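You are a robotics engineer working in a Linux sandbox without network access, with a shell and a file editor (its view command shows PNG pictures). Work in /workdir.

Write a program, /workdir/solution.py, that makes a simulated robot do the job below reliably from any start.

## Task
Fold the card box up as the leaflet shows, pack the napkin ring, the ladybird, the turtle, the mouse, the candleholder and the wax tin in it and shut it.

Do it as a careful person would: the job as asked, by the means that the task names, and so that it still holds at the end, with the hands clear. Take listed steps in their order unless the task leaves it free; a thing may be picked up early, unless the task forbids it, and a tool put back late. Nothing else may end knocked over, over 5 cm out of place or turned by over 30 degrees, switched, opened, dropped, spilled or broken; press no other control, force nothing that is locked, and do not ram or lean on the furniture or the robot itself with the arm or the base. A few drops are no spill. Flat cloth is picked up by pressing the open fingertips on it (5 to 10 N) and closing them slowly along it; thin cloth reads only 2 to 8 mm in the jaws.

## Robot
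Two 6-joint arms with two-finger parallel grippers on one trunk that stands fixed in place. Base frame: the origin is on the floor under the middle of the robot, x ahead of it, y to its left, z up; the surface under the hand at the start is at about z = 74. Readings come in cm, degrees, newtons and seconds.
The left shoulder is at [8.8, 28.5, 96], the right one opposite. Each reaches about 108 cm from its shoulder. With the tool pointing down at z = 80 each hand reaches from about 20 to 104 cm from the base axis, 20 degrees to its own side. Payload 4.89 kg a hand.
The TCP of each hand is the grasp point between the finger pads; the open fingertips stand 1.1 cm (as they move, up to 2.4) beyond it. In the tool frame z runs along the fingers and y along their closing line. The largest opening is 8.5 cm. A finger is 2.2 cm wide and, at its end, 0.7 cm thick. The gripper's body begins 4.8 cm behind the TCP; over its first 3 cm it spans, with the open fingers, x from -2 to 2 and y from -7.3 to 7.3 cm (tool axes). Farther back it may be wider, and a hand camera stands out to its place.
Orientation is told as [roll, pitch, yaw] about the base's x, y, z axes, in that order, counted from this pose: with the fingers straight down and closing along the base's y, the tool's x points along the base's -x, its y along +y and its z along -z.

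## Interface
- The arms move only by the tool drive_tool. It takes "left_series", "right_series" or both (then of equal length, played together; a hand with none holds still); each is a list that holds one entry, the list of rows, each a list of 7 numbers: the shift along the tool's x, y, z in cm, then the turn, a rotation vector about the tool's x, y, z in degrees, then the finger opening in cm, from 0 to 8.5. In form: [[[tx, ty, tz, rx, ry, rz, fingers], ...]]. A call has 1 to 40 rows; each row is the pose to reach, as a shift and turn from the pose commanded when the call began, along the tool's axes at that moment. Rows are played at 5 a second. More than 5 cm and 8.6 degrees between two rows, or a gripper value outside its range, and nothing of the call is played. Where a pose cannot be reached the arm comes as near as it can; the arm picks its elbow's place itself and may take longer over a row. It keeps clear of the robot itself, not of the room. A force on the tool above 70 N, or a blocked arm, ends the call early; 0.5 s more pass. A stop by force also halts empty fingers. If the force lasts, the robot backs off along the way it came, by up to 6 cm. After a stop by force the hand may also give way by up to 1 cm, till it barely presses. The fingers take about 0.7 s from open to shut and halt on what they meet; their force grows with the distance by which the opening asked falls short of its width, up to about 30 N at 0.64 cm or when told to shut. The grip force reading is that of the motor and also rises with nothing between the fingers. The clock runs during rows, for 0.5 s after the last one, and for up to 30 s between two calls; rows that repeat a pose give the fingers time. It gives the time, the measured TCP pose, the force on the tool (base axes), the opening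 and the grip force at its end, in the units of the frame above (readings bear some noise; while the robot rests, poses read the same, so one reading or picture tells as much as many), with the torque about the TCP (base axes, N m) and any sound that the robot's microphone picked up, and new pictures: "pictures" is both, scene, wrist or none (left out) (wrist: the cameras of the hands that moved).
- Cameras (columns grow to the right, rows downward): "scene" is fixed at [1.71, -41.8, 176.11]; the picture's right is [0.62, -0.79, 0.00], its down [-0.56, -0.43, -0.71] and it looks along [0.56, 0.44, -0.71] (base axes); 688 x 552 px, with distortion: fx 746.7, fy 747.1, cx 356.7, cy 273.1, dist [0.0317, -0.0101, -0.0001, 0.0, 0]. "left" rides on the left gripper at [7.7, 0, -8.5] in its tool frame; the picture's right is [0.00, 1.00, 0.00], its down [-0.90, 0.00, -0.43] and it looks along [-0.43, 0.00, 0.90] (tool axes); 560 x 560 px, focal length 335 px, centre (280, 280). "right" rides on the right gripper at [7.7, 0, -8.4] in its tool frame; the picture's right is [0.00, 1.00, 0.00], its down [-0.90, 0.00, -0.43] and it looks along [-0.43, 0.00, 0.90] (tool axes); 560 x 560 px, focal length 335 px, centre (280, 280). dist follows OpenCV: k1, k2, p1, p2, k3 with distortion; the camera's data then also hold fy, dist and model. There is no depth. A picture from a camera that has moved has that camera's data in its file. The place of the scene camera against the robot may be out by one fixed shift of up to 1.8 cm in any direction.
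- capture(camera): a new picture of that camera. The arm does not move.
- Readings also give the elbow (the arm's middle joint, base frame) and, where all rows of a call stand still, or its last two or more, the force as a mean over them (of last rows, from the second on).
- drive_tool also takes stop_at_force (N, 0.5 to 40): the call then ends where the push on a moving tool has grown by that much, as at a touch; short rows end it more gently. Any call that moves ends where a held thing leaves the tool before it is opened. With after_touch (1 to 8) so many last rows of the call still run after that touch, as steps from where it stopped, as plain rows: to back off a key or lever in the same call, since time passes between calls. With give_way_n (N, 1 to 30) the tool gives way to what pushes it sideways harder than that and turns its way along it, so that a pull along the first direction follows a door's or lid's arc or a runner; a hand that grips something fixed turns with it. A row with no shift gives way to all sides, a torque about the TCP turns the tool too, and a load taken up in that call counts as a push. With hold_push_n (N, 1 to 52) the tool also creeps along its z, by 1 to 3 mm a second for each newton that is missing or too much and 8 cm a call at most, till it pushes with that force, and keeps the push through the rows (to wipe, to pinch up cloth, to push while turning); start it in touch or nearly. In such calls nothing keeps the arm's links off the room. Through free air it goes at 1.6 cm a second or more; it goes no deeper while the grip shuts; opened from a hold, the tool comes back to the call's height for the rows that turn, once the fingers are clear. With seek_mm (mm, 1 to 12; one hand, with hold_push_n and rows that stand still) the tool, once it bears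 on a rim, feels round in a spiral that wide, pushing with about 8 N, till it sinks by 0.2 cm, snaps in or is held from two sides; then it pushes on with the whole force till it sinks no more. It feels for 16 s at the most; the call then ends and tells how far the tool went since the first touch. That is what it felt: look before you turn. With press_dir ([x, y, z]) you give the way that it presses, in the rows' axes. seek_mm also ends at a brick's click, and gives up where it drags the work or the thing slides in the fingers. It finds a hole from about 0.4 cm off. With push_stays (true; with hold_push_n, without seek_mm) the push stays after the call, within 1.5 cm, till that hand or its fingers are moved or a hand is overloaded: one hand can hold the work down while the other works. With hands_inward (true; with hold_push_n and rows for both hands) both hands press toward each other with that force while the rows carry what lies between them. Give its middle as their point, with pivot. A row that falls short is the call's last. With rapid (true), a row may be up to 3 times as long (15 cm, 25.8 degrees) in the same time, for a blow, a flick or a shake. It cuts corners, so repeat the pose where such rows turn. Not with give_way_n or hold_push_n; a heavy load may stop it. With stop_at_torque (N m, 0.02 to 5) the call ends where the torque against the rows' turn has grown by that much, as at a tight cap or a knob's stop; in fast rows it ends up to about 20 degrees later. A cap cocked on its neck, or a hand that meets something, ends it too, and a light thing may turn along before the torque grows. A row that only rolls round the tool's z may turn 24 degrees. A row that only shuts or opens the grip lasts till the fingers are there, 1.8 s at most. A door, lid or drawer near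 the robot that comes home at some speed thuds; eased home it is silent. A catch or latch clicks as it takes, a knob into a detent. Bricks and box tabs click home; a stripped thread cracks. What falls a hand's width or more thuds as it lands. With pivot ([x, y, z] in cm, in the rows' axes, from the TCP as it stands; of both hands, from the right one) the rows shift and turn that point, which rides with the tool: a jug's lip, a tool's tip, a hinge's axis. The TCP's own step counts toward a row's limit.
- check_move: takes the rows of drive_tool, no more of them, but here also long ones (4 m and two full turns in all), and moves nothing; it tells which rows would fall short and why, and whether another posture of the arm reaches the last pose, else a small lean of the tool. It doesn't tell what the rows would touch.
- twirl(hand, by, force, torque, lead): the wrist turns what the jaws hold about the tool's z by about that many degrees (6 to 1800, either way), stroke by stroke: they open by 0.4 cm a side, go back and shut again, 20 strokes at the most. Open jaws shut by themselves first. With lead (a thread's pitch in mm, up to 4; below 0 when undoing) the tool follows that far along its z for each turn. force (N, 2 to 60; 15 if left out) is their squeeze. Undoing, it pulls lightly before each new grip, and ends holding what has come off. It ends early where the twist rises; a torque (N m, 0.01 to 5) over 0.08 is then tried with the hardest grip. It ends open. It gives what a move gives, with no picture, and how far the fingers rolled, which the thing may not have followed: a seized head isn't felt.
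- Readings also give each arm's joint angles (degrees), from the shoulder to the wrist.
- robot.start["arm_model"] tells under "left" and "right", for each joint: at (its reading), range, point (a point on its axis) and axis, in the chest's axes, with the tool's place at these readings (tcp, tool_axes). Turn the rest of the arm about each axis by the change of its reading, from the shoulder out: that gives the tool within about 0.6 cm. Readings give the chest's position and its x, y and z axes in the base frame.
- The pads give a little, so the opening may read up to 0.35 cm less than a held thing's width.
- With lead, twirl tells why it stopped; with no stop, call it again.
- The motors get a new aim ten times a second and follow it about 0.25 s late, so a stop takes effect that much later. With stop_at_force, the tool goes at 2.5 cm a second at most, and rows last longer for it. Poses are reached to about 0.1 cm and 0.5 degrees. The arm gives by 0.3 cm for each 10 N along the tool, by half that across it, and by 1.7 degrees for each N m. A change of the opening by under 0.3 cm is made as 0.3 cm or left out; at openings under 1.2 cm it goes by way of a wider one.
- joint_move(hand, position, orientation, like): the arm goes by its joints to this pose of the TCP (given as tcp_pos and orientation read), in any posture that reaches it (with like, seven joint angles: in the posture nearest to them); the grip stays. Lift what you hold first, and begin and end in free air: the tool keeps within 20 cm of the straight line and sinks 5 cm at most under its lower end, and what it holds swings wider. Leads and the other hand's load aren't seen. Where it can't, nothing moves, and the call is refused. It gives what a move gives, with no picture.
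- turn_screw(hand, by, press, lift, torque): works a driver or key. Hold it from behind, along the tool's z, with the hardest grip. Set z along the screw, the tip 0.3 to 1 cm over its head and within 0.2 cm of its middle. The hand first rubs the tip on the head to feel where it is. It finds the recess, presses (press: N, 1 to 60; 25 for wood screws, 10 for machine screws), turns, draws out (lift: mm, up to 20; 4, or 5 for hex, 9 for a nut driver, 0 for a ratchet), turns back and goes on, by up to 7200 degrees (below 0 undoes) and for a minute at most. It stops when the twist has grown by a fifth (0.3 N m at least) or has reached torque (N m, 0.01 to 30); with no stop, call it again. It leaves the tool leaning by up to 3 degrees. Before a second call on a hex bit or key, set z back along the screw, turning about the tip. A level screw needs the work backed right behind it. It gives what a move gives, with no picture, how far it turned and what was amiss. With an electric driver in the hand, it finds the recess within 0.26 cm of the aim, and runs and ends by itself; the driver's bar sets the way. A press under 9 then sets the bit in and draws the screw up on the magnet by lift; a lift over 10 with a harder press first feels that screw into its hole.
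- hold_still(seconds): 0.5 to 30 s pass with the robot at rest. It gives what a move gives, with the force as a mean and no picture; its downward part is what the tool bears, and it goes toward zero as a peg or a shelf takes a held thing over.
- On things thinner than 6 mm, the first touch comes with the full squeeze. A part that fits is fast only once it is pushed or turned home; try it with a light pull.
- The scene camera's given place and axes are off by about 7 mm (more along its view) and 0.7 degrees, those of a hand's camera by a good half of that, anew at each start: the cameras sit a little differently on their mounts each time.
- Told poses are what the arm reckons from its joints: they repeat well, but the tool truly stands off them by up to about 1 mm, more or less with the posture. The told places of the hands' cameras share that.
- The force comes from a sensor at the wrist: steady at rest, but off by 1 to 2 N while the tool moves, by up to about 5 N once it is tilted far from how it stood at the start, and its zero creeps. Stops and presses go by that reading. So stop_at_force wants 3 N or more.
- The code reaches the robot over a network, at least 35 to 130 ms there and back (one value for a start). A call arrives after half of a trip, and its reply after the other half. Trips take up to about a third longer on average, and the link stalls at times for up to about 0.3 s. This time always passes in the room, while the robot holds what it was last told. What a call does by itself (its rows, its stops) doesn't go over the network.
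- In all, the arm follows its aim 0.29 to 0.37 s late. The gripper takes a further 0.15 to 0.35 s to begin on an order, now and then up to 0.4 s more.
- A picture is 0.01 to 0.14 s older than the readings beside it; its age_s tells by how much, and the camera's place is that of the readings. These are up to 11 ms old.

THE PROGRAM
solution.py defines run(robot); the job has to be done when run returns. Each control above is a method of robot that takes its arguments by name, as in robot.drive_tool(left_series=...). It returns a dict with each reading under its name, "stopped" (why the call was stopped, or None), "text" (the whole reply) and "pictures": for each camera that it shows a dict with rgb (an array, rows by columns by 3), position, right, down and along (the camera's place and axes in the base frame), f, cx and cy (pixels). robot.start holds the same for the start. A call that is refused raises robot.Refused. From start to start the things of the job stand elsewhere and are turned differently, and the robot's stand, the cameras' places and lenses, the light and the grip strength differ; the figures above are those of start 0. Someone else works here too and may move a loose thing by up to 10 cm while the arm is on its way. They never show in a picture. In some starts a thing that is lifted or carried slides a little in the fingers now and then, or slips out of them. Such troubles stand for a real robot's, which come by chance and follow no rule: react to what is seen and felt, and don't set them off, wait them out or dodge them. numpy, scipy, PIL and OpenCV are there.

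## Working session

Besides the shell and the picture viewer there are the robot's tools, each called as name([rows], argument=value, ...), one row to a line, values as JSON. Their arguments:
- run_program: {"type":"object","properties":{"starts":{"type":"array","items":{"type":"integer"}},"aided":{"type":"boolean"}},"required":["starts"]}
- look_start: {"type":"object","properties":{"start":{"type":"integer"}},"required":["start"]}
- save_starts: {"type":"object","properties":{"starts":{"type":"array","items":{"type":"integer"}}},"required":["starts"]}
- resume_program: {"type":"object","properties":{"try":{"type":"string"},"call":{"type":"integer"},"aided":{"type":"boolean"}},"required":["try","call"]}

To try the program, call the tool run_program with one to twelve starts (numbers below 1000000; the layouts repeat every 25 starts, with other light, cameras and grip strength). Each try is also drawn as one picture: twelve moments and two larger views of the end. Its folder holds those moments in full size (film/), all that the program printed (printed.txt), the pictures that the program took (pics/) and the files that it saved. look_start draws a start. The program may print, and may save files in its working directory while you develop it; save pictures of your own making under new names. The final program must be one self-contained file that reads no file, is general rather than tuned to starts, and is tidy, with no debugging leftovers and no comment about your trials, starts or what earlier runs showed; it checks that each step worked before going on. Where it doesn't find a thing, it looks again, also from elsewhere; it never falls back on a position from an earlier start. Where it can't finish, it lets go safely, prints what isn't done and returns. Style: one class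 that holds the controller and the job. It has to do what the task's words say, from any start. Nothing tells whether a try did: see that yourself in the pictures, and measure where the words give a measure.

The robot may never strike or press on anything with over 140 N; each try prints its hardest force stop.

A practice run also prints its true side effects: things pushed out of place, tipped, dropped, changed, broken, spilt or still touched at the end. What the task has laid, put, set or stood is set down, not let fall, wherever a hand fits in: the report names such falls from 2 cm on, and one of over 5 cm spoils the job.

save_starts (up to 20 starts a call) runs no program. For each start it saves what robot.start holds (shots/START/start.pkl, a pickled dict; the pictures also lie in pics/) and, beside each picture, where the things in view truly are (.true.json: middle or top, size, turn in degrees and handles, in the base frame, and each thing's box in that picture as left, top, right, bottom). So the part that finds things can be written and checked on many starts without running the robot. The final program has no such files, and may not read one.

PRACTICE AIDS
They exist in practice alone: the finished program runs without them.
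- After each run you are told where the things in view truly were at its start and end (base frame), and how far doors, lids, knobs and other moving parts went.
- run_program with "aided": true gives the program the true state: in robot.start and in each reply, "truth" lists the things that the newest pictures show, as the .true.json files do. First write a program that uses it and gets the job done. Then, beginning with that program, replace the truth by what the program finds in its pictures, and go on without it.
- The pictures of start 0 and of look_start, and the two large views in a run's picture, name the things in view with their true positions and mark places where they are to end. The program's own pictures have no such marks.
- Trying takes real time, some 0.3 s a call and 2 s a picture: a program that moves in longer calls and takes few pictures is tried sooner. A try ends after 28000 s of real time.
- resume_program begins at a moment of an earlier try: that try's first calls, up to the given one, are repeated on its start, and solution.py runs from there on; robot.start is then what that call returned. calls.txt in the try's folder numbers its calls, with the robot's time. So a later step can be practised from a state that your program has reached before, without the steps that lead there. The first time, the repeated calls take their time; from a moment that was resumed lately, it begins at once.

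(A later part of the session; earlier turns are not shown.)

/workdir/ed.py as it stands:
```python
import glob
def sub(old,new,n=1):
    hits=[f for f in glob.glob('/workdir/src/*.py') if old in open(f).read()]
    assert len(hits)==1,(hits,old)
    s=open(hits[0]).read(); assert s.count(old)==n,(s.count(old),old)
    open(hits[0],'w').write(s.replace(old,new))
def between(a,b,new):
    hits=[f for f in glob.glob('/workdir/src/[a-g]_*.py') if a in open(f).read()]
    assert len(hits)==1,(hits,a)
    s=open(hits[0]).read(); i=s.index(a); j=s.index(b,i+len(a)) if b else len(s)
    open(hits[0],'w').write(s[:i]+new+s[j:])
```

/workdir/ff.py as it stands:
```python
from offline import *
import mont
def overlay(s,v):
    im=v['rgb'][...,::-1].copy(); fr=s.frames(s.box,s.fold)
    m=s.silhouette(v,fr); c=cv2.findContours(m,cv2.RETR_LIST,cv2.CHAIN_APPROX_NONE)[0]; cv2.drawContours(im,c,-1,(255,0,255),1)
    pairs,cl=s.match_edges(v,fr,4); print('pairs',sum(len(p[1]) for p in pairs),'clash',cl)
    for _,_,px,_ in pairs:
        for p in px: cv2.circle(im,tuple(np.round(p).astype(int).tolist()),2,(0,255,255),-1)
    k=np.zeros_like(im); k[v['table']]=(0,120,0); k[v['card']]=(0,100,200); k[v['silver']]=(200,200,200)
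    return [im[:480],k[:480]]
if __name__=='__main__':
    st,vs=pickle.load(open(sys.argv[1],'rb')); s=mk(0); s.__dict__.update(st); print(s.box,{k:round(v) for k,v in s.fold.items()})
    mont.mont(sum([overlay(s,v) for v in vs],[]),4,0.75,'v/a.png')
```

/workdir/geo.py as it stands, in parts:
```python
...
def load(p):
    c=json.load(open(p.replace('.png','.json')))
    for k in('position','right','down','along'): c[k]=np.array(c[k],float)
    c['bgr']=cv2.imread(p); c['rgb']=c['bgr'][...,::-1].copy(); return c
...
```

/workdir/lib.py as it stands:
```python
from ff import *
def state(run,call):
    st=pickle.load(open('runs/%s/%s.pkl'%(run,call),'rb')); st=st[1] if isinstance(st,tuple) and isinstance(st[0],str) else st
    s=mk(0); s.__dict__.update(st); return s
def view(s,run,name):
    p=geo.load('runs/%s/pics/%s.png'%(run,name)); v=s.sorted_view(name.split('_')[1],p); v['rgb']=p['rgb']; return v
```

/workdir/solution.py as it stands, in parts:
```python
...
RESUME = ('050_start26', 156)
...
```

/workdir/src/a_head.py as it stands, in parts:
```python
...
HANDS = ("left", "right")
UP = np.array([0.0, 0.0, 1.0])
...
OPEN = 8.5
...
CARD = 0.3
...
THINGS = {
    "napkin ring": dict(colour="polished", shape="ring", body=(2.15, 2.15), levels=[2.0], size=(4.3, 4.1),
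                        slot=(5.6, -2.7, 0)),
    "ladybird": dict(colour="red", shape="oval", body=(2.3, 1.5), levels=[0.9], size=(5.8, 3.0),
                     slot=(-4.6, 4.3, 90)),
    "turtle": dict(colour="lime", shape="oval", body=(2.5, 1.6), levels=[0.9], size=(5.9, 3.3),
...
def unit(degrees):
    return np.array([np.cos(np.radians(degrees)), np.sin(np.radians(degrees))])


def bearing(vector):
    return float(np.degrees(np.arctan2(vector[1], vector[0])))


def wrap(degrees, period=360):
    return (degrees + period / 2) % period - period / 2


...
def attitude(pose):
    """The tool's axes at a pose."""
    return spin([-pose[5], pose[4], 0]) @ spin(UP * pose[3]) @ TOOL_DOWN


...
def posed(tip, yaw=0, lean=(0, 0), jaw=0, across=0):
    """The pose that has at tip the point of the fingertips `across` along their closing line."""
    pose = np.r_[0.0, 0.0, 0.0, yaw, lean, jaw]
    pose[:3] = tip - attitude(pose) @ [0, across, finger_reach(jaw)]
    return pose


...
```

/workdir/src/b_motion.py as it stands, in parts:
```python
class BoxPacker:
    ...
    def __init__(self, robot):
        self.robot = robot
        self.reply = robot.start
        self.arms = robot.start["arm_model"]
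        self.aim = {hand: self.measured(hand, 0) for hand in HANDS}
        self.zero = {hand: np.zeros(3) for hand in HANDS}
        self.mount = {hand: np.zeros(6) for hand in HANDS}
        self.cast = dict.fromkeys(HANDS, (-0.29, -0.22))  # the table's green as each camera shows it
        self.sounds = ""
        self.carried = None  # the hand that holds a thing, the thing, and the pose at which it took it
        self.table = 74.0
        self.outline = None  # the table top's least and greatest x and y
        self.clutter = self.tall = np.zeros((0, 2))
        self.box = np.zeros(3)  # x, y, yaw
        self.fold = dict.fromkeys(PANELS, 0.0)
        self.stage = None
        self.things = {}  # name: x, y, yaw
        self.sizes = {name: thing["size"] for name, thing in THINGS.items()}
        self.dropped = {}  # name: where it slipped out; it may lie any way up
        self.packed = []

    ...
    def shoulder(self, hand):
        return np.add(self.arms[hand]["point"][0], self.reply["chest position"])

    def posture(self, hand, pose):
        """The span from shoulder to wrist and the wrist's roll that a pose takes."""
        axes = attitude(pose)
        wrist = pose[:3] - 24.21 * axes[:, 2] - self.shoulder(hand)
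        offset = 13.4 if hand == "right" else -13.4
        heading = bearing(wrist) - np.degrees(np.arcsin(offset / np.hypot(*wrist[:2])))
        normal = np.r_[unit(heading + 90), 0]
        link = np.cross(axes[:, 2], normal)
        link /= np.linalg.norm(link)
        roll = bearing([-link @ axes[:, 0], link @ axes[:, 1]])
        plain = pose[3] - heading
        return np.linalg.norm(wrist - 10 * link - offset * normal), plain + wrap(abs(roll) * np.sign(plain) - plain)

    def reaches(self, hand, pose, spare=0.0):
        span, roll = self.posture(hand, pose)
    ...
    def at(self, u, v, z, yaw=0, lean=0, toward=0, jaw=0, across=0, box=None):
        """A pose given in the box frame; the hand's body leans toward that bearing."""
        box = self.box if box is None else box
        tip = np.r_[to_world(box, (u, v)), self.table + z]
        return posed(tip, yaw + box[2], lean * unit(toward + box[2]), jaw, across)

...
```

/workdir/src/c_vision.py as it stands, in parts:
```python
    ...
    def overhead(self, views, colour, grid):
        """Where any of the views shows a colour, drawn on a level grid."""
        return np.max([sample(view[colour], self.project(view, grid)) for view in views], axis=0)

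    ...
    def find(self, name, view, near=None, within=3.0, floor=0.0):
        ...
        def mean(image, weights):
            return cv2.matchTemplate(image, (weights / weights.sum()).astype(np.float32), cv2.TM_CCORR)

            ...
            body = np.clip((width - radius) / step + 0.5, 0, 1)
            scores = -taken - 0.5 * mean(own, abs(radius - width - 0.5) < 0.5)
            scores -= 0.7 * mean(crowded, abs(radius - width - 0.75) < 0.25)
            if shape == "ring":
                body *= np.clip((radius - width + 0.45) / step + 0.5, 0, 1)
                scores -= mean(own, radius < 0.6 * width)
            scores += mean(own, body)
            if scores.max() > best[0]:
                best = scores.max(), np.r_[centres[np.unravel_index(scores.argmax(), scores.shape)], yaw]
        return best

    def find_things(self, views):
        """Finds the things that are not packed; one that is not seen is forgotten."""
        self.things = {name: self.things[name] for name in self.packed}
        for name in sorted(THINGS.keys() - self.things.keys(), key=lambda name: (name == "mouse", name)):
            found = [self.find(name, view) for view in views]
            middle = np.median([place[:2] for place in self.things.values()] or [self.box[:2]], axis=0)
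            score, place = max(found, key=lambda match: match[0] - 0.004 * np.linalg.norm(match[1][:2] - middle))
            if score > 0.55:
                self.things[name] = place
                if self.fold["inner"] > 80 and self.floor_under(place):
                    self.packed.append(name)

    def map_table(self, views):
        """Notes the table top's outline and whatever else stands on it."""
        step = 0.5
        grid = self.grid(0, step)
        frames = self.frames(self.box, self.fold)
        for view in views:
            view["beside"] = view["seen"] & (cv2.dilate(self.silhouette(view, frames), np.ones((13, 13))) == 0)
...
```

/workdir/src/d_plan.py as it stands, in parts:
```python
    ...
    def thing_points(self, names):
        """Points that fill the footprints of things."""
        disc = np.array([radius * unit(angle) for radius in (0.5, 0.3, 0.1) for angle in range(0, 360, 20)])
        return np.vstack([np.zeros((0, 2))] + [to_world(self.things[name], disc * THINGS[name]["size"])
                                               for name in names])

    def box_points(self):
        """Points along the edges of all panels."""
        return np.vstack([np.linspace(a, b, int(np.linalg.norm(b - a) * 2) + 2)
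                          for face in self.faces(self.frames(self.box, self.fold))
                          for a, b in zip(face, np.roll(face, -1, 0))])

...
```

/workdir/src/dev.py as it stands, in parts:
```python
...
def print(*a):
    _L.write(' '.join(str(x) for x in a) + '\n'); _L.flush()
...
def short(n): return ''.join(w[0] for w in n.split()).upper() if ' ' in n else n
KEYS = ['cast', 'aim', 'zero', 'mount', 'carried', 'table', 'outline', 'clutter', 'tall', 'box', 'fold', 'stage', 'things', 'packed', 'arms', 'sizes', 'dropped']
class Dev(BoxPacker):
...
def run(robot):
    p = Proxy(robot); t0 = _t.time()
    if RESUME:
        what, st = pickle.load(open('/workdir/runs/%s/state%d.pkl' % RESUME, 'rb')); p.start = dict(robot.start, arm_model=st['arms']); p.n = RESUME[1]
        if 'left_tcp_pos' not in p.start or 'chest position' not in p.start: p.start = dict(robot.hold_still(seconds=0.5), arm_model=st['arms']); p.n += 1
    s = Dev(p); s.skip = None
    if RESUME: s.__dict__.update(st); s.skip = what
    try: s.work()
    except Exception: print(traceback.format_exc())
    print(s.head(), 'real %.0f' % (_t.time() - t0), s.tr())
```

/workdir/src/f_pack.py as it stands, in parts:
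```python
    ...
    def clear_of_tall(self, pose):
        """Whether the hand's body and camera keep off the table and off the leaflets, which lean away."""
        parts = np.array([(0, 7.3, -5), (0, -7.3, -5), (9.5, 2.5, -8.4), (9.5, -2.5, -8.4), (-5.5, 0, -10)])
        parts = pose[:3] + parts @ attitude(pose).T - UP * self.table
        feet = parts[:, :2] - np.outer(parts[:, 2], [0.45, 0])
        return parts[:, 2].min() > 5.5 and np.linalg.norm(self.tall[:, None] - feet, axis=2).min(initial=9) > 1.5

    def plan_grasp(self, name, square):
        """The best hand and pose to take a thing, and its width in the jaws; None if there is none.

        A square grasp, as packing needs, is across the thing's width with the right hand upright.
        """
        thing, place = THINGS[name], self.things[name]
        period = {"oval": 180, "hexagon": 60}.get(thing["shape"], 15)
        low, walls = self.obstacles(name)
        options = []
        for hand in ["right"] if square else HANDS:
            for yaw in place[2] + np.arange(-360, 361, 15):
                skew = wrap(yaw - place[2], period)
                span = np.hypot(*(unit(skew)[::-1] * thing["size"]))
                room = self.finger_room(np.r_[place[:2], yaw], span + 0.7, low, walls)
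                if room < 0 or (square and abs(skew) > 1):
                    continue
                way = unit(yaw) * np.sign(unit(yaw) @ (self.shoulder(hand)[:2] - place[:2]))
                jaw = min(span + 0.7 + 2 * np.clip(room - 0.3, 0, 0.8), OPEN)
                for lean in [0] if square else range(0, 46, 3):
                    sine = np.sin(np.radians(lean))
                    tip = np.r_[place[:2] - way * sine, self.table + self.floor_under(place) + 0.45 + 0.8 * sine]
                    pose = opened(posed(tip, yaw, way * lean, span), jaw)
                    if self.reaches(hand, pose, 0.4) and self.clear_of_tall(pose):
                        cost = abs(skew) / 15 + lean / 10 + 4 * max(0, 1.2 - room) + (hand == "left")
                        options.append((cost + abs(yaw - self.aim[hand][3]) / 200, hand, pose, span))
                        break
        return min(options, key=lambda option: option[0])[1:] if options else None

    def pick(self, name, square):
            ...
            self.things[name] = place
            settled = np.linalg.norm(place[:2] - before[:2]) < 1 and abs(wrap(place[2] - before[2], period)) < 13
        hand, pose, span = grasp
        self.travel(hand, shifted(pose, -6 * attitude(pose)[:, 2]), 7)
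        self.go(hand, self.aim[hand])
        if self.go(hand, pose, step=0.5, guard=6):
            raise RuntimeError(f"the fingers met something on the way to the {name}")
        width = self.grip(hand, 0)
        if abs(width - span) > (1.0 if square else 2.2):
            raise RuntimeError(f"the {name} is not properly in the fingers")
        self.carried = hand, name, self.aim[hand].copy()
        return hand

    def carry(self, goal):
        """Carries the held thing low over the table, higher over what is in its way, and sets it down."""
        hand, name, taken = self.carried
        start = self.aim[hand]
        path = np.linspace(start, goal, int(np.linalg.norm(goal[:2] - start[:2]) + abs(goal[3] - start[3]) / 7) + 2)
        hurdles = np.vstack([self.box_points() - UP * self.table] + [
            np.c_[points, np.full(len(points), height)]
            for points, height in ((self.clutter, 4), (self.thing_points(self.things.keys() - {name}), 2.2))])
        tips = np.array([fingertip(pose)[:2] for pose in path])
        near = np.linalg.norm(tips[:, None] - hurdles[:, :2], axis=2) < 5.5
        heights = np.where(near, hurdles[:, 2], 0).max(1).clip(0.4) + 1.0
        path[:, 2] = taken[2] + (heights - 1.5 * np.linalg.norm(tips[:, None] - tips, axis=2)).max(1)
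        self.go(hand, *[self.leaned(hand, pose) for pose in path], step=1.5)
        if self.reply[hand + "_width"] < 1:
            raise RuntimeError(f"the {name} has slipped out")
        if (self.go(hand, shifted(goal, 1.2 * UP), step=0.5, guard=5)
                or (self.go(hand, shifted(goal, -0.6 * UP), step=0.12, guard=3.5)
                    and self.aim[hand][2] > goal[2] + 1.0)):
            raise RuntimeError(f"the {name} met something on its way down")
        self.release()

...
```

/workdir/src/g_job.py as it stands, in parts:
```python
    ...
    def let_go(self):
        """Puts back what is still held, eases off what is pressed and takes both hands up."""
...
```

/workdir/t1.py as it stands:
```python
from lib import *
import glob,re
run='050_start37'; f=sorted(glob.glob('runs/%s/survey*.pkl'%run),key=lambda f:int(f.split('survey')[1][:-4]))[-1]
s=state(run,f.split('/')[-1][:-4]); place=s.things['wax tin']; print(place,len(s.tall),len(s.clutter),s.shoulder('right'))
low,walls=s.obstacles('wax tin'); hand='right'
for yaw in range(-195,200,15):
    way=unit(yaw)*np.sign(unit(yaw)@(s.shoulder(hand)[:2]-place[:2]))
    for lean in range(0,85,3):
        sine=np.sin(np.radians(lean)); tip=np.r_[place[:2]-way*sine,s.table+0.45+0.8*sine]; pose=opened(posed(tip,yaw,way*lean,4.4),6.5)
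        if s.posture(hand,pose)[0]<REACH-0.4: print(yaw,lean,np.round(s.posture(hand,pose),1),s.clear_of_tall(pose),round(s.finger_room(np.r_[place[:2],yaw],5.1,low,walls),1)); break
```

```bash
cd /workdir && cat > e1.py <<'EOF'
from ed import *
sub('''        self.sizes = {name: thing["size"] for name, thing in THINGS.items()}
        self.dropped = {}  # name: where it slipped out; it may lie any way up
''','''        self.dropped = {}  # name: last known place of a thing that has slipped out and may lie any way up
''')
sub("'sizes', ","")
sub('''                best = scores.max(), np.r_[centres[np.unravel_index(scores.argmax(), scores.shape)], yaw]
        return best
''','''                best = scores.max(), np.r_[centres[np.unravel_index(scores.argmax(), scores.shape)], yaw]
        if best[0] < 0.55 and name in self.dropped:
            region = (self.dropped[name], 20) if near is None else (near, within)
            return max([best, *self.lumps(name, view, *region, floor)], key=lambda match: match[0])
        return best

    def lumps(self, name, view, near, within, floor):
        """Matches for a thing that has tumbled: patches of its size that are nothing else that is known."""
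        step = 0.15
        grid = self.grid(floor + 1.0, step, near[:2] - within - 4, near[:2] + within + 4)
        seen, table, card = (self.overhead([view], colour, grid) for colour in ("seen", "table", "card"))
        labels, count = ndimage.label(ndimage.binary_opening(seen - table - card > 0.5, np.ones((5, 5))))
        others = self.thing_points(self.things.keys() - {name})
        for points in (grid[labels == label][:, :2] for label in range(1, count + 1)):
            middle = points.mean(0)
            spreads, axes = np.linalg.eigh(np.cov(points.T))
            width, length = 4 * np.sqrt(spreads)
            if (1.3 < width < 5.5 and 3.4 < length < 7.5 and np.abs(middle - near[:2]).max() < within
                    and np.linalg.norm(others - middle, axis=1).min(initial=9) > 1.0):
                yield 0.7 - 0.005 * np.linalg.norm(middle - near[:2]), np.r_[middle, bearing(axes[:, 1])]
''')
sub('''        self.things = {name: self.things[name] for name in self.packed}
        for name in sorted(THINGS.keys() - self.things.keys(), key=lambda name: (name == "mouse", name)):
''','''        self.dropped = {name: self.things.get(name, place) for name, place in self.dropped.items()}
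        self.things = {name: self.things[name] for name in self.packed}
        # The mouse's grey is the least telling colour, so it is matched when the rest is known.
        for name in sorted(THINGS.keys() - self.things.keys(), key=lambda n: (n == "mouse", n in self.dropped, n)):
''')
sub('''        if abs(width - span) > (1.0 if square else 2.2):
''','''        if width < 1.2 or (abs(width - span) > (1.0 if square else 2.2) and name not in self.dropped):
''')
EOF
python3 e1.py && ./mk && cat offline.py && python3 t1.py
cat > t3.py <<'EOF'
from lib import *
import glob,re,json
s=state('050_start32','state315'); s.dropped={'ladybird':np.array([68.,-3,0])}
vs=[view(s,'050_start32',n) for n in ('412_left','413_right','415_left','416_right')]
s.things['ladybird']=s.dropped['ladybird']
for v in vs: print(list(s.lumps('ladybird',v,s.dropped['ladybird'],20,0)))
s.find_things(vs); print(s.things)
# false lumps in boxes
for run in sorted(glob.glob('runs/050_*')):
    run=run[5:]
    sts=sorted(glob.glob('runs/%s/state*.pkl'%run),key=lambda f:int(re.findall(r'state(\d+)',f)[0]))
    s=state(run,sts[-1].split('/')[-1][:-4]); p=s.at(4,0,19,0,jaw=OPEN); cam=p[:3]+attitude(p)@[7.7,0,-8.4]; out=[]
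    allth=dict(s.things)
    for f in sorted(glob.glob('runs/%s/pics/*right.json'%run)):
        if np.linalg.norm(np.array(json.load(open(f))['position'])-cam)<2:
            v=view(s,run,f.split('/')[-1][:-5]); s.things={}
            L=list(s.lumps('x',v,s.box,8,CARD))
            nm=[min(allth,key=lambda k:np.linalg.norm(allth[k][:2]-p_[:2])) for _,p_ in L]
            out.append(' '.join('%s%.1f'%(k[0],np.linalg.norm(allth[k][:2]-p_[:2])) for k,(_,p_) in zip(nm,L)))
    print(run,' | '.join(out))
EOF
python3 t3.py
```

```text
1377 solution.py
import glob,geo,col,pickle,time,sys
exec(''.join(open(f).read() for f in sorted(glob.glob('/workdir/src/[a-g]_*.py'))))
np.set_printoptions(suppress=True,precision=2,linewidth=220)
class R: pass
def mk(k):
    r=R(); r.start=pickle.load(open('shots/%d/start.pkl'%(k%25),'rb')); return BoxPacker(r)
def draw(s,route=None,goal=None,stage='tray'):
    im=np.full((510,840,3),60,np.uint8); P=lambda p:np.round((np.asarray(p)[...,::-1]*[-1,-1]+[75,125])*6).astype(np.int32)
    cv2.rectangle(im,*[tuple(p.tolist()) for p in P(np.array([s.outline.min(0),s.outline.max(0)]))],(60,110,60),-1)
    for p in s.clutter: cv2.circle(im,tuple(P(p).tolist()),3,(200,200,200),-1)
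    for p in s.tall: cv2.circle(im,tuple(P(p).tolist()),2,(255,100,0),-1)
    for p in s.thing_points(s.things): cv2.circle(im,tuple(P(p).tolist()),2,(0,255,255),-1)
    for b,c in ([(x,(120,120,160)) for x in route[::4]] if route is not None else [])+[(s.box,(0,160,255))]+([(goal,(255,255,255))] if goal is not None else []):
        for f in s.faces(s.frames(b,s.fold))[::2]: cv2.polylines(im,[P(f[:,:2])],True,c,1)
    return im
if __name__=='__main__':
    ims=[]
    for k in (0,1,2,4,5,6,9,11,12,16,20,22):
        s=mk(k); t0=time.time()
        fs=[f for f in sorted(glob.glob('runs/038_start%d/pics/*.png'%k)) if 'scene' not in f]
        vs=[None,None]+[s.sorted_view("left" if "left" in f else "right",geo.load(f)) for f in fs[2:]]; hv=vs[2:6]
        s.search_box(hv); s.fit_box(hv,(14,8,4,3),table_spread=2.0); s.fit_box(vs[2:],table_spread=2.0); z=s.table; s.table=74; s.fit_box(vs[2:],table_spread=0.01)
        T=col.truth(k); b=T['card box']; s.find_things(hv); s.map_table(hv)
        print(k,s.box-[*b['centre'][:2],b['yaw']],'z%.2f'%z,'edge',s.outline[:,0].min(),[round(float(np.linalg.norm(s.things[n][:2]-T[n]['centre'][:2])),1) if n in s.things and n in T else n for n in THINGS],end=' ')
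        g=s.choose_station('tray'); r=s.plan_route('tray',g)
        print(round(s.leeway('tray',g),1),g,len(r),s.in_way(STAGES['tray']['body'],r)|s.in_way(STAGES['tray']['clear'],[g]),s.choose_station('lid'),'%.0fs'%(time.time()-t0))
        for n in s.things:
            if not s.plan_grasp(n,True):
                x=s.plan_grasp(n,False); print('    ',n,s.things[n],x and (x[0],x[1][3:],round(float(x[2]),1)))
        ims.append(draw(s,r,g))
    import mont; mont.mont(ims,3,0.75,'v/a.png')
[110.25 -23.75   0.  ] 0 598 [  6.   -42.    96.01]
-180 51 [  80.1 -177.9] False 9.0
-165 48 [  80.  -169.8] False 9.0
0 51 [80.1 -2.1] False 9.0
15 48 [80.  10.2] False 9.0
180 51 [ 80.1 177.9] False 9.0
195 48 [ 80.  169.8] False 9.0
[(np.float64(0.6901495858637362), array([ 69.87,  -2.39, 118.66]))]
[(np.float64(0.689341599897453), array([ 70.07,  -2.47, 110.65]))]
[(np.float64(0.692325246856274), array([ 69.43,  -2.46, 132.51]))]
[(np.float64(0.6912431915781895), array([ 69.52,  -2.13, 143.19]))]
{'napkin ring': array([74.41, 13.16,  0.  ]), 'candleholder': array([ 85.25, -22.25,   0.  ]), 'turtle': array([ 96.75, -20.5 ,  60.  ]), 'wax tin': array([ 68.5, -28.5,   0. ]), 'ladybird': array([ 69.43,  -2.46, 132.51]), 'mouse': array([ 96.25,  -9.5 , 150.  ])}
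050_start26 
050_start29  | l0.2 | l0.2 t0.0 | l0.2 m0.2 t0.0 | l0.2 m0.3 | w0.1 l0.2 m0.3 | w0.1 l0.2 m0.3
050_start32  |  | 
050_start33  | l0.2 | l0.2 t0.1 | l0.2 m0.3 t0.1 | l0.3 m0.2 t0.2 c0.1 | w0.1 l0.2 m0.3 t0.1 c0.2 | w0.1 l0.2 m0.4 t0.1 c0.2
050_start35  | l0.2 | l0.2 t0.0 | l0.2 m0.3 t0.1 | l0.2 m0.3 t0.1 c0.2 | w4.6 l0.2 m0.2 t0.1 c0.1 | w4.6 w0.1 l0.2 m0.3 t0.1 c0.1
050_start36  | l0.2 | l0.2 t0.0 | l0.2 m0.2 t0.0 | l0.2 m0.2 t0.0 c0.2 | w0.1 l0.2 m0.2 t0.0 c0.2 | w0.1 l0.2 m0.2 t0.0 c0.2
050_start37  | l0.3 | l0.1 t0.1 | l0.1 m0.6 t0.1 | l0.1 m0.6 t0.1 c0.1
050_start38  | l0.2 | l0.2 t0.1
050_start39  | l0.2 | l0.2 t0.0 | l0.2 m0.3 t0.0 | l0.2 m0.3 t0.0 c0.0 | w0.6 l0.2 m0.3 t0.0 c0.0 | w0.1 l0.2 m0.3 t0.0 c0.0
050_start40  | l0.1 | l0.1 t0.1 | l0.1 m0.4 t0.1 | l0.1 m0.5 t0.1 c0.1 | w0.1 l0.1 m0.5 t0.1 c0.1 | w0.1 l0.1 m0.4 t0.1 c0.1
050_start42  | l0.1 | l0.2 t0.1 | l0.2 t0.1 | l0.2 t0.1 c0.1 | w0.2 l0.2 t0.1 c0.1 | l0.2 t0.1 c0.1
050_start43  | l0.3 | l0.2 t0.1 | l0.3 m0.4 t0.1 | l0.2 m0.3 t0.1 c0.2 | w0.1 l0.2 m0.3 t0.0 c0.2 | w0.1 l0.2 m0.3 t0.0 c0.2
```

```bash
cd /workdir && cat > e1.py <<'EOF'
from ed import *
sub("(-5.5, 0, -10)])","(-4, 0, -10)])")
sub("range(0, 46, 3):","range(0, 55, 3):")
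EOF
python3 e1.py && python3 t1.py && grep -E "^#" runs/050_start37/log.txt | tail -4;  grep -E "^#" runs/050_start32/log.txt | tail -3; grep -E "^#" runs/050_start38/log.txt | tail -3; grep -E "^#|Try" runs/050_start26/log.txt | tail -8 | cut -c1-200
```

```text
[110.25 -23.75   0.  ] 0 598 [  6.   -42.    96.01]
-180 51 [  80.1 -177.9] True 9.0
-165 48 [  80.  -169.8] True 9.0
0 51 [80.1 -2.1] False 9.0
15 48 [80.  10.2] False 9.0
180 51 [ 80.1 177.9] True 9.0
195 48 [ 80.  169.8] True 9.0
#365 t799 pack the mouse
#382 t840 pack the candleholder
#399 t878 pack the wax tin
#432 t928 real 777 err [-0.07 -0.05  0.28] | 
#299 t605 pack the napkin ring
#315 t641 pack the ladybird
#393 t757 real 699 err [-0.17  0.04 -0.21] | BW=22
#324 t670 pack the turtle
#341 t710 pack the mouse
#407 t822 real 700 err [-0.02 -0.03 -0.13] | 
#103 t187 stand the far side up
#125 t236 fold the back ears in
#140 t278 fold the front ears in
#156 t322 roll the front wall over
Trying to roll the front wall over: the front wall does not stay up (0 tabs heard).
Trying to roll the front wall over: the left hand fell short.
Trying to roll the front wall over: the left hand fell short.
#232 t481 real 431 err [ 0.03 -0.17 -0.13] | WT=48
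```

```bash
cd /workdir && ./mk dev 1 "" 050_start37 399
```

```text
1464 solution.py
```

resume_program(try="050_start37", call=399, aided=true)

```text
start 37: the program ran to its end; ended at 1094 s after 102 calls; force stops 0; side effects: none; picture: runs/052_start37/film.png
truly, at the start (base frame, cm): card box middle [80.4, 9.1, 74.1], turned -1.0 degrees; napkin ring middle [84.5, -16.5, 75.0], turned 4.0 degrees; card box inside top [80.4, 9.2, 74.3], turned -1.0 degrees; ladybird middle [82.9, -24.9, 74.9], turned -73.0 degrees; turtle middle [103.0, -0.8, 74.9], turned -39.0 degrees; mouse middle [92.3, -23.2, 75.0], turned 148.0 degrees; candleholder middle [74.4, -24.2, 75.0], turned 23.0 degrees; wax tin middle [110.3, -23.8, 74.9], turned -23.0 degrees; card box left back ear middle [69.0, 20.2, 74.1], turned to 0.0 degrees (shut 90.0, open 0.0); card box left side middle [68.8, 9.2, 74.1], turned to -0.0 degrees (shut 90.0, open 0.0); card box left lid wing middle [70.1, 31.2, 74.1], turned to 0.0 degrees (shut 90.0, open 0.0); card box left front ear middle [68.7, -2.0, 74.1], turned to -0.0 degrees (shut 90.0, open 0.0); card box back wall middle [80.5, 20.1, 74.1], turned to -0.0 degrees (shut 90.0, open 0.0); card box lid middle [80.7, 30.7, 74.1], turned to 0.0 degrees (shut 90.0, open 0.0); card box front wall middle [80.2, -2.0, 74.1], turned to -0.0 degrees (shut 90.0, open 0.0); card box wall top middle [80.2, -4.7, 74.1], turned to -0.0 degrees (shut 90.0, open 0.0)
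truly, at the end (base frame, cm): card box middle [78.4, 4.9, 74.1], turned 0.0 degrees; tray middle [84.0, -39.5, 75.2], turned -90.0 degrees; card box wall top middle [78.5, -3.4, 79.0], turned to 82.8 degrees (shut 90.0, open 0.0); card box front wall middle [78.5, -3.7, 76.6], turned to 89.4 degrees (shut 90.0, open 0.0); card box inner wall middle [78.5, -3.0, 76.7], turned to 96.3 degrees (shut 90.0, open 0.0); card box lid flap middle [78.5, -2.6, 77.0], turned to 87.0 degrees (shut 90.0, open 0.0)
truly, parts that move: card box left back ear turns from 90 (shut) to 0 (open) degrees: 0 at the start, -71.3 to 160.7 on the way, 89.4 at the end; card box left side turns from 90 (shut) to 0 (open) degrees: -0 at the start, -0.5 to 158.6 on the way, 89.9 at the end; card box left lid wing turns from 90 (shut) to 0 (open) degrees: 0 at the start, 0 to 157.4 on the way, 90.8 at the end; card box left front ear turns from 90 (shut) to 0 (open) degrees: -0 at the start, -71.4 to 157.3 on the way, 89.6 at the end; card box back wall turns from 90 (shut) to 0 (open) degrees: -0 at the start, -0.2 to 90.6 on the way, 87.3 at the end; card box lid turns from 90 (shut) to 0 (open) degrees: 0 at the start, -1 to 92.6 on the way, 92.6 at the end; card box front wall turns from 90 (shut) to 0 (open) degrees: -0 at the start, -0.1 to 90.5 on the way, 89.4 at the end; card box wall top turns from 90 (shut) to 0 (open) degrees: -0 at the start, -0.3 to 98.4 on the way, 82.8 at the end
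```

```bash
cd /workdir && ./L 200
```

```text
/workdir/runs/052_start37
#399 t878 pack the wax tin
   #403 t889 find wax tin 0.97 [110.35 -23.75   0.  ] err [0.05 0.05] 23 z74.9 tilt 0
   #407 t898 picked wax tin right any [ 109.54  -23.97   76.45 -165.    -46.36  -12.42    0.  ] w 4.37
   #410 t907 release [ 14.42 -33.92   0.03] [-165.26  -46.5   -12.31] w 4.37 F [2.3, -1.7, 1.1]
   #415 t915 find wax tin 0.97 [ 91.8 -28.9   0. ] err [-0.2  0. ] 23 z74.9 tilt 0
   #419 t924 picked wax tin right sq [  91.8   -28.9    76.56 -165.     -0.     -0.      0.  ] w 4.37
   TEXT 420 right hand out of reach, approached as far as the arm can: row 14 (row 14: joint 6 at its end (1 is at the shoulder); short by 1.1 cm and 1.0 degrees)
      #420 t927 the right hand fell short r[  7.57 -24.52   1.85] F[0.1 0.2 0. ] g4.37  FW=90 IW=97 LFE=90 LS=90 RFE=90 RS=90 WT=82
Trying to pack the wax tin: the right hand fell short.
   #424 t936 release [ 13.47 -34.12   0.03] [-165.      0.07    0.12] w 4.37 F [0.8, 0.3, 2.9]
   #440 t959 fit [78.34  5.07  0.32]   err [-0.06 -0.03  0.32] | BW=21 LBE=91 LLW=91 lid=-1 LF=58 RLW=88
   #440 t959 survey [78.34  5.07  0.32] edge 68.0 n(84,3) l(74,10) t(79,9) m(77,2) c(84,9) w(92,-29)
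   #444 t968 find wax tin 0.97 [ 92.   -28.85   0.  ] err [-0.    0.05] 23 z74.9 tilt 0
   #448 t976 picked wax tin right sq [ 92.   -28.85  76.56   0.    -0.    -0.     0.  ] w 4.37
   #452 t992 release [-5.47 -2.63  0.34] [ 0.4 -0.1 -0.1] w 4.37 F [-0.3, 0.2, 2.9]
   #457 t999 fit [78.31  5.06  0.19]   err [-0.09 -0.04  0.19] | RBE=86
   #457 t999 find wax tin 0.88 [72.91  2.46  0.  ] err [-0.09  0.06] 24 z75.2 tilt 0
#457 t999 check the contents
   #460 t1003 fit [78.33  5.07  0.17]   err [-0.07 -0.03  0.17] | 
#460 t1003 shut the lid
   #466 t1016 fit [78.33  5.09  0.34]   err [-0.07 -0.01  0.34] | 
   #492 t1078 fit [78.47  4.98  0.33]   err [0.07 0.08 0.33] | IW=96 LLW=91 lid=93 LF=87
The box is packed and shut.
#501 t1094 real 169 err [0.07 0.08 0.33] | 
```

```bash
cd /workdir && cat > t4.py <<'EOF'
from lib import *
s=state('050_start37','state399')
for hand in HANDS:
  for yaw in (-200,-170,-90,-20,0,20,90,170,200):
    for lean in ((0,0),(-30,10),(10,40)):
        pose=posed(np.r_[80,0,76.],yaw,lean)
        axes = attitude(pose)
        wrist = pose[:3] - 24.21 * axes[:, 2] - s.shoulder(hand)
        offset = 13.4 if hand == "right" else -13.4
        heading = bearing(wrist) - np.degrees(np.arcsin(offset / np.hypot(*wrist[:2])))
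        normal = np.r_[unit(heading + 90), 0]
        link = np.cross(axes[:, 2], normal); link /= np.linalg.norm(link)
        print('(%.0f %.0f)'%(yaw-heading,bearing([-link @ axes[:, 0], link @ axes[:, 1]])),end=' ')
    print()
print(s.arms['right']['range'])
EOF
python3 t4.py
```

```text
(-179 179) (-179 179) (-192 -166) 
(-149 149) (-149 149) (-162 164) 
(-69 69) (-69 69) (-82 84) 
(1 -1) (1 -1) (-12 14) 
(21 -21) (21 -21) (8 -6) 
(41 -41) (41 -41) (28 -26) 
(111 -111) (111 -111) (98 -96) 
(191 169) (191 169) (178 -176) 
(221 139) (221 139) (208 154) 
(-221 -139) (-227 -137) (-229 -123) 
(-191 -169) (-197 -167) (-199 -153) 
(-111 111) (-117 113) (-119 127) 
(-41 41) (-47 43) (-49 57) 
(-21 21) (-27 23) (-29 37) 
(-1 1) (-7 3) (-9 17) 
(69 -69) (63 -67) (61 -53) 
(149 -149) (143 -147) (141 -133) 
(179 -179) (173 -177) (171 -163) 
[[-170.0, 170.0], [-95.0, 112.0], [0.0, 0.0], [2.0, 164.0], [-66.0, 273.0], [-170.0, 170.0], [-175.0, 175.0]]
```

```bash
cd /workdir && cat > e1.py <<'EOF'
from ed import *
sub('''        roll = bearing([-link @ axes[:, 0], link @ axes[:, 1]])
        plain = pose[3] - heading
        return np.linalg.norm(wrist - 10 * link - offset * normal), plain + wrap(abs(roll) * np.sign(plain) - plain)
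''','''        plain = pose[3] - heading
        roll = plain + wrap(bearing(-link @ axes) - plain)
        return np.linalg.norm(wrist - 10 * link - offset * normal), roll
''')
sub('''                        cost = abs(skew) / 15 + lean / 10 + 4 * max(0, 1.2 - room) + (hand == "left")
                        options.append((cost + abs(yaw - self.aim[hand][3]) / 200, hand, pose, span))
''','''                        cost = abs(skew) / 15 + lean / 10 + 4 * max(0, 1.2 - room) + (hand == "left")
                        cost += (abs(yaw - self.aim[hand][3]) + 1.5 * abs(self.posture(hand, pose)[1])) / 400
                        options.append((cost, hand, pose, span))
''')
EOF
python3 e1.py && python3 t1.py && ./mk dev 1 "" 050_start32 315
```

```text
[110.25 -23.75   0.  ] 0 598 [  6.   -42.    96.01]
-180 51 [  80.1 -182.1] True 9.0
-165 48 [  80.  -169.8] True 9.0
0 51 [80.1 -2.1] False 9.0
15 48 [80.  10.2] False 9.0
180 51 [ 80.1 177.9] True 9.0
195 48 [ 80.  190.2] True 9.0
1465 solution.py
```

resume_program(try="050_start32", call=315, aided=true)

```text
start 32: the program ran to its end; ended at 1055 s after 207 calls; force stops 0; side effects: none; picture: runs/053_start32/film.png
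truly, at the start (base frame, cm): card box middle [80.9, 9.4, 74.1], turned -1.0 degrees; napkin ring middle [73.3, -15.4, 75.0], turned 8.0 degrees; card box inside top [80.9, 9.6, 74.3], turned -1.0 degrees; ladybird middle [64.4, -9.2, 74.9], turned 125.0 degrees; turtle middle [96.8, -20.7, 74.9], turned -125.0 degrees; mouse middle [96.3, -9.7, 75.0], turned 128.0 degrees; candleholder middle [85.3, -22.3, 75.0], turned -90.0 degrees; wax tin middle [68.7, -28.6, 74.9], turned 85.0 degrees; tray middle [74.0, -39.5, 75.2], turned -90.0 degrees; card box left side middle [69.3, 9.6, 74.1], turned to 0.0 degrees (shut 90.0, open 0.0); card box left back ear middle [69.5, 20.6, 74.1], turned to 0.0 degrees (shut 90.0, open 0.0); card box left front ear middle [69.1, -1.6, 74.1], turned to -0.0 degrees (shut 90.0, open 0.0); card box left lid wing middle [70.6, 31.5, 74.1], turned to 0.0 degrees (shut 90.0, open 0.0); card box back wall middle [81.0, 20.5, 74.1], turned to -0.0 degrees (shut 90.0, open 0.0); card box front wall middle [80.7, -1.6, 74.1], turned to -0.0 degrees (shut 90.0, open 0.0); card box wall top middle [80.7, -4.4, 74.1], turned to -0.0 degrees (shut 90.0, open 0.0)
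truly, at the end (base frame, cm): tray middle [74.0, -39.5, 75.2], turned -90.0 degrees; card box back wall middle [69.2, 24.4, 76.6], turned to 87.3 degrees (shut 90.0, open 0.0)
truly, parts that move: card box left side turns from 90 (shut) to 0 (open) degrees: 0 at the start, 0 to 157.7 on the way, 89.8 at the end; card box left back ear turns from 90 (shut) to 0 (open) degrees: 0 at the start, -68.4 to 162.8 on the way, 89.4 at the end; card box left front ear turns from 90 (shut) to 0 (open) degrees: -0 at the start, -68.5 to 158 on the way, 89.6 at the end; card box left lid wing turns from 90 (shut) to 0 (open) degrees: 0 at the start, 0 to 157.3 on the way, 90.7 at the end; card box back wall turns from 90 (shut) to 0 (open) degrees: -0 at the start, -0.2 to 90.6 on the way, 87.3 at the end; card box front wall turns from 90 (shut) to 0 (open) degrees: -0 at the start, -0.1 to 90.5 on the way, 89.4 at the end; card box wall top turns from 90 (shut) to 0 (open) degrees: -0 at the start, -0.2 to 98 on the way, 84.1 at the end; card box lid turns from 90 (shut) to 0 (open) degrees: 0 at the start, -0.4 to 92.4 on the way, 92.4 at the end
```

```bash
cd /workdir && ./L 200
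```

```text
/workdir/runs/053_start32
#315 t641 pack the ladybird
   #319 t647 find ladybird 0.94 [ 64.5  -9.6 126. ] err [ 0.1 -0.4] 1 z74.9 tilt 0
   #323 t655 picked ladybird right sq [ 64.5   -9.6   76.66 -54.    -0.     0.     0.  ] w 2.96
   STOP 324 stopped in row 11 (right hand): the held thing left the tool; the commanded pose is now the measured one
Trying to pack the ladybird: stopped in row 11 (right hand): the held thing left the tool; the commanded pose is now the measured one.
   #325 t660 release [ -4.6  -17.6    1.58] [-63.5    0.04   0.13] w 0.0 F [-0.6, 0.0, 0.9]
   #341 t678 fit [68.91 15.75 -0.25]   err [-0.29  0.05 -0.25] | LBE=92 LLW=91 LS=90 lid=2 LF=57 RBE=86 RLW=92 WT=84
   #341 t678 survey [68.91 15.75 -0.25] edge 58.5 n(74,13) c(85,-22) t(97,-20) w(68,-28) l(65,-3) m(96,-10)
   #345 t688 find ladybird 0.93 [ 64.85  -3.2  117.  ] err [-0.05 -0.3 ] 1 z74.9 tilt 0
   #349 t696 picked ladybird right sq [ 64.85  -3.2   76.66 -63.     0.    -0.     0.  ] w 2.96
   STOP 350 stopped in row 9 (right hand): the held thing left the tool; the commanded pose is now the measured one
Trying to pack the ladybird: stopped in row 9 (right hand): the held thing left the tool; the commanded pose is now the measured one.
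   #351 t700 release [ -4.2  -12.53   6.16] [-70.6   -0.01   0.32] w 0.0 F [0.3, -0.1, 0.8]
   #367 t719 fit [68.92 15.73 -0.28]   err [-0.28  0.03 -0.28] | 
   #367 t719 survey [68.92 15.73 -0.28] edge 58.5 n(74,13) c(85,-22) t(97,-20) w(68,-28) l(63,-10) m(96,-10)
   #371 t728 find ladybird 0.70 [63.06 -9.55 53.83] err [0.16 0.25] -0 z75.5 tilt 87
   #375 t736 picked ladybird right sq [63.06 -9.55 76.66 53.83 -0.   -0.    0.  ] w 1.88
   #378 t751 release [-4.59  4.32  0.31] [89.5 -0.2  0.2] w 1.88 F [-0.6, 0.4, 1.5]
   #383 t759 fit [69.04 15.74 -0.23]   err [-0.16  0.04 -0.23] | FW=89 IW=95 RFE=90 RS=90
   #383 t759 find ladybird 0.67 [64.33 19.93 89.39] err [-0.07  0.23] -1 z75.8 tilt 87
#383 t759 pack the turtle
   #387 t767 find turtle 0.89 [ 96.85 -20.4   57.  ] err [0.05 0.3 ] 2 z74.9 tilt 0
   #391 t775 picked turtle right any [ 96.74 -20.57  76.73  57.    -4.9   -7.55   0.  ] w 3.28
   #394 t782 release [ 22.91 -42.42  -0.2 ] [57.23 -4.43 -7.61] w 3.28 F [-0.4, 0.3, 1.3]
   #399 t788 find turtle 0.91 [ 91.5 -27.   57. ] err [0.1 0.3] 2 z74.9 tilt 0
   #403 t796 picked turtle right sq [ 91.5  -27.    76.63  57.    -0.    -0.     0.  ] w 3.28
   #407 t815 release [0.93 3.6  0.39] [89.7 -0.1  0.1] w 3.28 F [-0.4, 0.3, 1.3]
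   #412 t823 fit [69.03 15.74 -0.2 ]   err [-0.17  0.04 -0.2 ] | 
   #412 t823 find turtle 0.95 [69.83 19.34 87.  ] err [-0.07  0.24] -2 z75.2 tilt 0
#412 t823 pack the mouse
   #416 t831 find mouse 0.81 [ 96.6   -9.75 126.  ] err [ 0.3  -0.05] -2 z75.0 tilt 0
   #420 t840 picked mouse right any [ 96.16  -9.39  76.74 -39.   -20.98  16.99   0.  ] w 2.68
   #423 t847 release [ 19.02 -28.02  -0.02] [-38.85 -21.22  16.86] w 2.68 F [-0.7, 0.5, 1.6]
   #428 t854 find mouse 0.80 [ 87.4 -12.  147. ] err [-0.   0.1] 7 z75.0 tilt 0
   #431 t857 find mouse 0.81 [ 87.5 -12.1 147. ] err [0.1 0. ] 7 z75.0 tilt 0
   #435 t865 picked mouse right sq [ 87.5  -12.1   76.65 -33.    -0.     0.     0.  ] w 2.64
   #439 t881 release [-0.39 -3.3   0.31] [-90.5  -0.   -0. ] w 2.68 F [-0.6, 0.4, 1.2]
   #444 t889 fit [69.02 15.74 -0.24]   err [-0.18  0.04 -0.24] | 
   #444 t889 find mouse 0.53 [68.32 12.14 93.  ] err [-0.18 -0.26] 10 z75.3 tilt 0
#444 t889 pack the candleholder
   #448 t896 find candleholder 0.95 [ 85.25 -22.25   0.  ] err [-0.05  0.05] -90 z75.0 tilt 0
   #452 t904 picked candleholder right sq [ 85.25 -22.25  76.61   0.    -0.    -0.     0.  ] w 3.6
   #456 t921 release [5.49 3.39 0.21] [-0.3 -0.5 -0.9] w 3.6 F [-0.8, 0.7, 0.8]
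   #461 t927 fit [69.04 15.75 -0.15]   err [-0.16  0.05 -0.15] | 
   #461 t927 find mouse 0.52 [68.34 12.05 93.  ] err [-0.16 -0.35] 10 z75.3 tilt 0
   #461 t927 find candleholder 0.96 [74.44 19.15  0.  ] err [-0.06  0.05] -90 z75.3 tilt 0
#461 t927 pack the wax tin
   #465 t934 find wax tin 0.97 [ 68.6 -28.6   0. ] err [-0.1  0. ] -85 z74.9 tilt 0
   #469 t942 picked wax tin right sq [ 68.6 -28.6  76.5   0.   -0.   -0.    0. ] w 4.36
   #473 t959 release [-5.35 -2.7   0.37] [ 0.3 -0.   0.1] w 4.36 F [-0.8, 0.0, 0.8]
   #478 t965 fit [69.03 15.74 -0.15]   err [-0.17  0.04 -0.15] | 
   #478 t965 find mouse 0.59 [68.43 12.04 93.  ] err [-0.07 -0.36] 10 z75.3 tilt 0
   #478 t965 find wax tin 0.96 [63.43 13.04  0.  ] err [-0.17 -0.06] -84 z75.2 tilt 0
#478 t965 check the contents
   #481 t968 fit [69.03 15.74 -0.17]   err [-0.17  0.04 -0.17] | 
   #481 t968 find mouse 0.58 [68.43 12.04 93.  ] err [-0.07 -0.36] 10 z75.3 tilt 0
#481 t968 shut the lid
   #487 t981 fit [68.97 15.81 -0.18]   err [-0.23  0.11 -0.18] | LFE=90
   #513 t1040 fit [69.15 15.84  0.06]   err [-0.05  0.14  0.06] | lid=92 LF=87
The box is packed and shut.
#522 t1055 real 276 err [-0.05  0.14  0.06] | BW=87 LBE=89 RBE=89
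```

```bash
cd /workdir && cat > e1.py <<'EOF'
from ed import *
sub('''        hurdles = np.vstack([self.box_points() - UP * self.table] + [
''','''        bow = np.sin(np.linspace(0, np.pi, len(path))) * min(1, np.linalg.norm(goal[:2] - start[:2]) / 20)
        path[:, 0] += bow * np.clip(self.outline[0, 0] + 12 - path[:, 0], 0, None)  # away from the table's edge
        hurdles = np.vstack([self.box_points() - UP * self.table] + [
''')
EOF
python3 e1.py; tail -22 runs/050_start26/log.txt | cut -c1-200; sed -n 195,215p runs/050_start26/calls.txt | cut -c1-150
```

```text
#103 t187 stand the far side up
   #109 t198 fit [69.46 10.02 -0.94]   err [0.06 0.02 0.06] | 
   #125 t236 fit [69.29  9.97 -0.38] FS=90 FFE=-35 FBE=-32  err [ 0.09 -0.03 -0.38] | RFE=-32 RS=90
#125 t236 fold the back ears in
   #131 t246 fit [69.29  9.96 -0.4 ] NBE=-39 FBE=-32  err [ 0.09 -0.04 -0.4 ] | 
   #140 t278 fit [69.34  9.82 -0.97] NBE=89 FBE=90  err [ 0.14 -0.08  0.03] | LBE=91 LS=87 RS=85
#140 t278 fold the front ears in
   #147 t292 fit [69.34  9.85 -1.04] NFE=-37 FFE=-32  err [ 0.14 -0.05 -0.04] | RBE=88
   #156 t322 fit [69.3   9.89 -1.01] NFE=86 FFE=85  err [ 0.1  -0.   -0.01] | LFE=87 RFE=89 RS=86
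#156 t322 roll the front wall over
   STOP 158 stopped in row 4 (left hand): the held thing left the tool; the commanded pose is now the measured one
   #164 t337 fit [69.27  9.91 -1.05]   err [ 0.07 -0.09 -0.05] | 
   #177 t360 fit [69.25 10.22 -1.06]   err [ 0.05 -0.08 -0.06] | 
   STOP 217 stopped in row 2 (right hand): the held thing left the tool; the commanded pose is now the measured one
   #221 t458 fit [69.23 10.13 -1.13] front=47  err [ 0.03 -0.07 -0.13] | FW=50 LS=90 RS=90
Trying to roll the front wall over: the front wall does not stay up (0 tabs heard).
      #222 t461 the left hand fell short l[-0.    5.09  0.85] F[ 0.5 -0.1  0.1] g3.04  
Trying to roll the front wall over: the left hand fell short.
      #226 t468 the left hand fell short l[-0.19  4.98 10.19] F[ 1.  -0.2 -0.4] g3.84  IW=20
Trying to roll the front wall over: the left hand fell short.
Not done: roll the front wall over; stand the near wing up; stand the far wing up; stand the lid's flap up; raise the back wall; pack the napkin ring; pack the ladybird; pack the turtle; pack the mous
#232 t481 real 431 err [ 0.03 -0.17 -0.13] | WT=48
195 399.5 s drive_tool
196 400.8 s drive_tool
197 402.1 s drive_tool
198 403.4 s drive_tool
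199 409.5 s drive_tool
200 410.8 s drive_tool
201 412.1 s drive_tool
202 413.4 s drive_tool
203 414.8 s drive_tool
204 420.9 s drive_tool
205 422.2 s drive_tool
206 423.5 s drive_tool
207 424.8 s drive_tool
208 426.1 s drive_tool
209 432.2 s drive_tool
210 433.5 s drive_tool
211 434.8 s drive_tool
212 436.1 s drive_tool
213 437.4 s drive_tool
214 443.5 s drive_tool
215 444.8 s drive_tool
```

```bash
cd /workdir && python3 - <<'EOF'
import pickle
from lib import *
what,st=pickle.load(open('runs/050_start26/state156.pkl','rb'))
del st['aim']; st['box']=np.array([69.23,10.13,-1.13]); st['fold'].update(front=47.,rim=48.,inner=20.); st['carried']=None; st['fail']=True
pickle.dump((what,st),open('runs/050_start26/state220.pkl','wb'))
from ed import *
sub("    if RESUME: s.__dict__.update(st); s.skip = what\n","    if RESUME: s.__dict__.update(st); s.skip = what\n    if RESUME and st.get('fail'): s.let_go(); s.stage = None\n")
EOF
./mk dev 3 "stand the near wing" 050_start26 220
```

```text
1468 solution.py
```

resume_program(try="050_start26", call=220, aided=true)

```text
start 26: the program ran to its end; ended at 555 s after 50 calls; force stops 0; side effects: none; picture: runs/054_start26/film.png
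truly, at the start (base frame, cm): card box middle [79.7, 4.7, 74.1], turned -25.0 degrees; napkin ring middle [79.5, -23.4, 75.0], turned 107.0 degrees; card box inside top [79.8, 4.9, 74.3], turned -25.0 degrees; ladybird middle [65.8, -19.0, 74.9], turned 178.0 degrees; turtle middle [88.8, -23.0, 74.9], turned 168.0 degrees; mouse middle [61.5, -25.9, 75.0], turned 140.0 degrees; candleholder middle [82.1, -33.8, 75.0], turned -10.0 degrees; wax tin middle [72.1, -34.3, 74.9], turned 76.0 degrees; tray middle [74.0, -44.5, 75.2], turned -90.0 degrees; card box left front ear middle [64.5, -0.6, 74.1], turned to -0.0 degrees (shut 90.0, open 0.0); card box left side middle [69.2, 9.6, 74.1], turned to 0.0 degrees (shut 90.0, open 0.0); card box left back ear middle [73.9, 19.6, 74.1], turned to 0.0 degrees (shut 90.0, open 0.0); card box front wall middle [75.1, -5.3, 74.1], turned to -0.0 degrees (shut 90.0, open 0.0); card box wall top middle [73.9, -7.8, 74.1], turned to -0.0 degrees (shut 90.0, open 0.0); card box inner wall middle [72.8, -10.2, 74.1], turned to 0.0 degrees (shut 90.0, open 0.0); card box back wall middle [84.4, 14.8, 74.1], turned to -0.0 degrees (shut 90.0, open 0.0)
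truly, at the end (base frame, cm): card box middle [69.1, 10.2, 74.1], turned -1.0 degrees; napkin ring middle [79.5, -23.4, 75.0], turned 107.0 degrees; card box inside top [69.1, 10.4, 74.3], turned -1.0 degrees; ladybird middle [65.8, -19.0, 74.9], turned 178.0 degrees; turtle middle [88.8, -23.0, 74.9], turned 168.0 degrees; mouse middle [61.5, -25.9, 75.0], turned 140.0 degrees; candleholder middle [82.1, -33.8, 75.0], turned -10.0 degrees; wax tin middle [72.1, -34.3, 74.9], turned 76.0 degrees; tray middle [74.0, -44.5, 75.2], turned -90.0 degrees; card box lid flap middle [69.7, 41.9, 74.2], turned to 0.0 degrees (shut 90.0, open 0.0); card box left lid wing middle [59.0, 32.3, 74.2], turned to 0.1 degrees (shut 90.0, open 0.0); card box lid middle [69.5, 31.8, 74.2], turned to -0.2 degrees (shut 90.0, open 0.0); card box right lid wing middle [80.1, 32.0, 74.2], turned to 0.1 degrees (shut 90.0, open 0.0); card box back wall middle [69.3, 21.3, 74.2], turned to 0.2 degrees (shut 90.0, open 0.0); card box left back ear middle [62.8, 18.6, 76.5], turned to 90.7 degrees (shut 90.0, open 0.0); card box wall top middle [69.0, 1.9, 79.0], turned to 81.7 degrees (shut 90.0, open 0.0)
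truly, parts that move: card box left front ear turns from 90 (shut) to 0 (open) degrees: -0 at the start, -0 to 91.4 on the way, 89.6 at the end; card box left side turns from 90 (shut) to 0 (open) degrees: 0 at the start, 0 to 90 on the way, 90 at the end; card box left back ear turns from 90 (shut) to 0 (open) degrees: 0 at the start, 0 to 90.9 on the way, 90.7 at the end; card box front wall turns from 90 (shut) to 0 (open) degrees: -0 at the start, -0.1 to 90.5 on the way, 89.5 at the end; card box wall top turns from 90 (shut) to 0 (open) degrees: -0 at the start, -0 to 97.5 on the way, 81.7 at the end; card box inner wall turns from 90 (shut) to 0 (open) degrees: 0 at the start, 0 to 108.7 on the way, 97.3 at the end; card box back wall turns from 90 (shut) to 0 (open) degrees: -0 at the start, -0 to 0.4 on the way, 0.2 at the end; card box right back ear turns from 90 (shut) to 0 (open) degrees: 87.6 at the start, 87.4 to 87.6 on the way, 87.4 at the end
```

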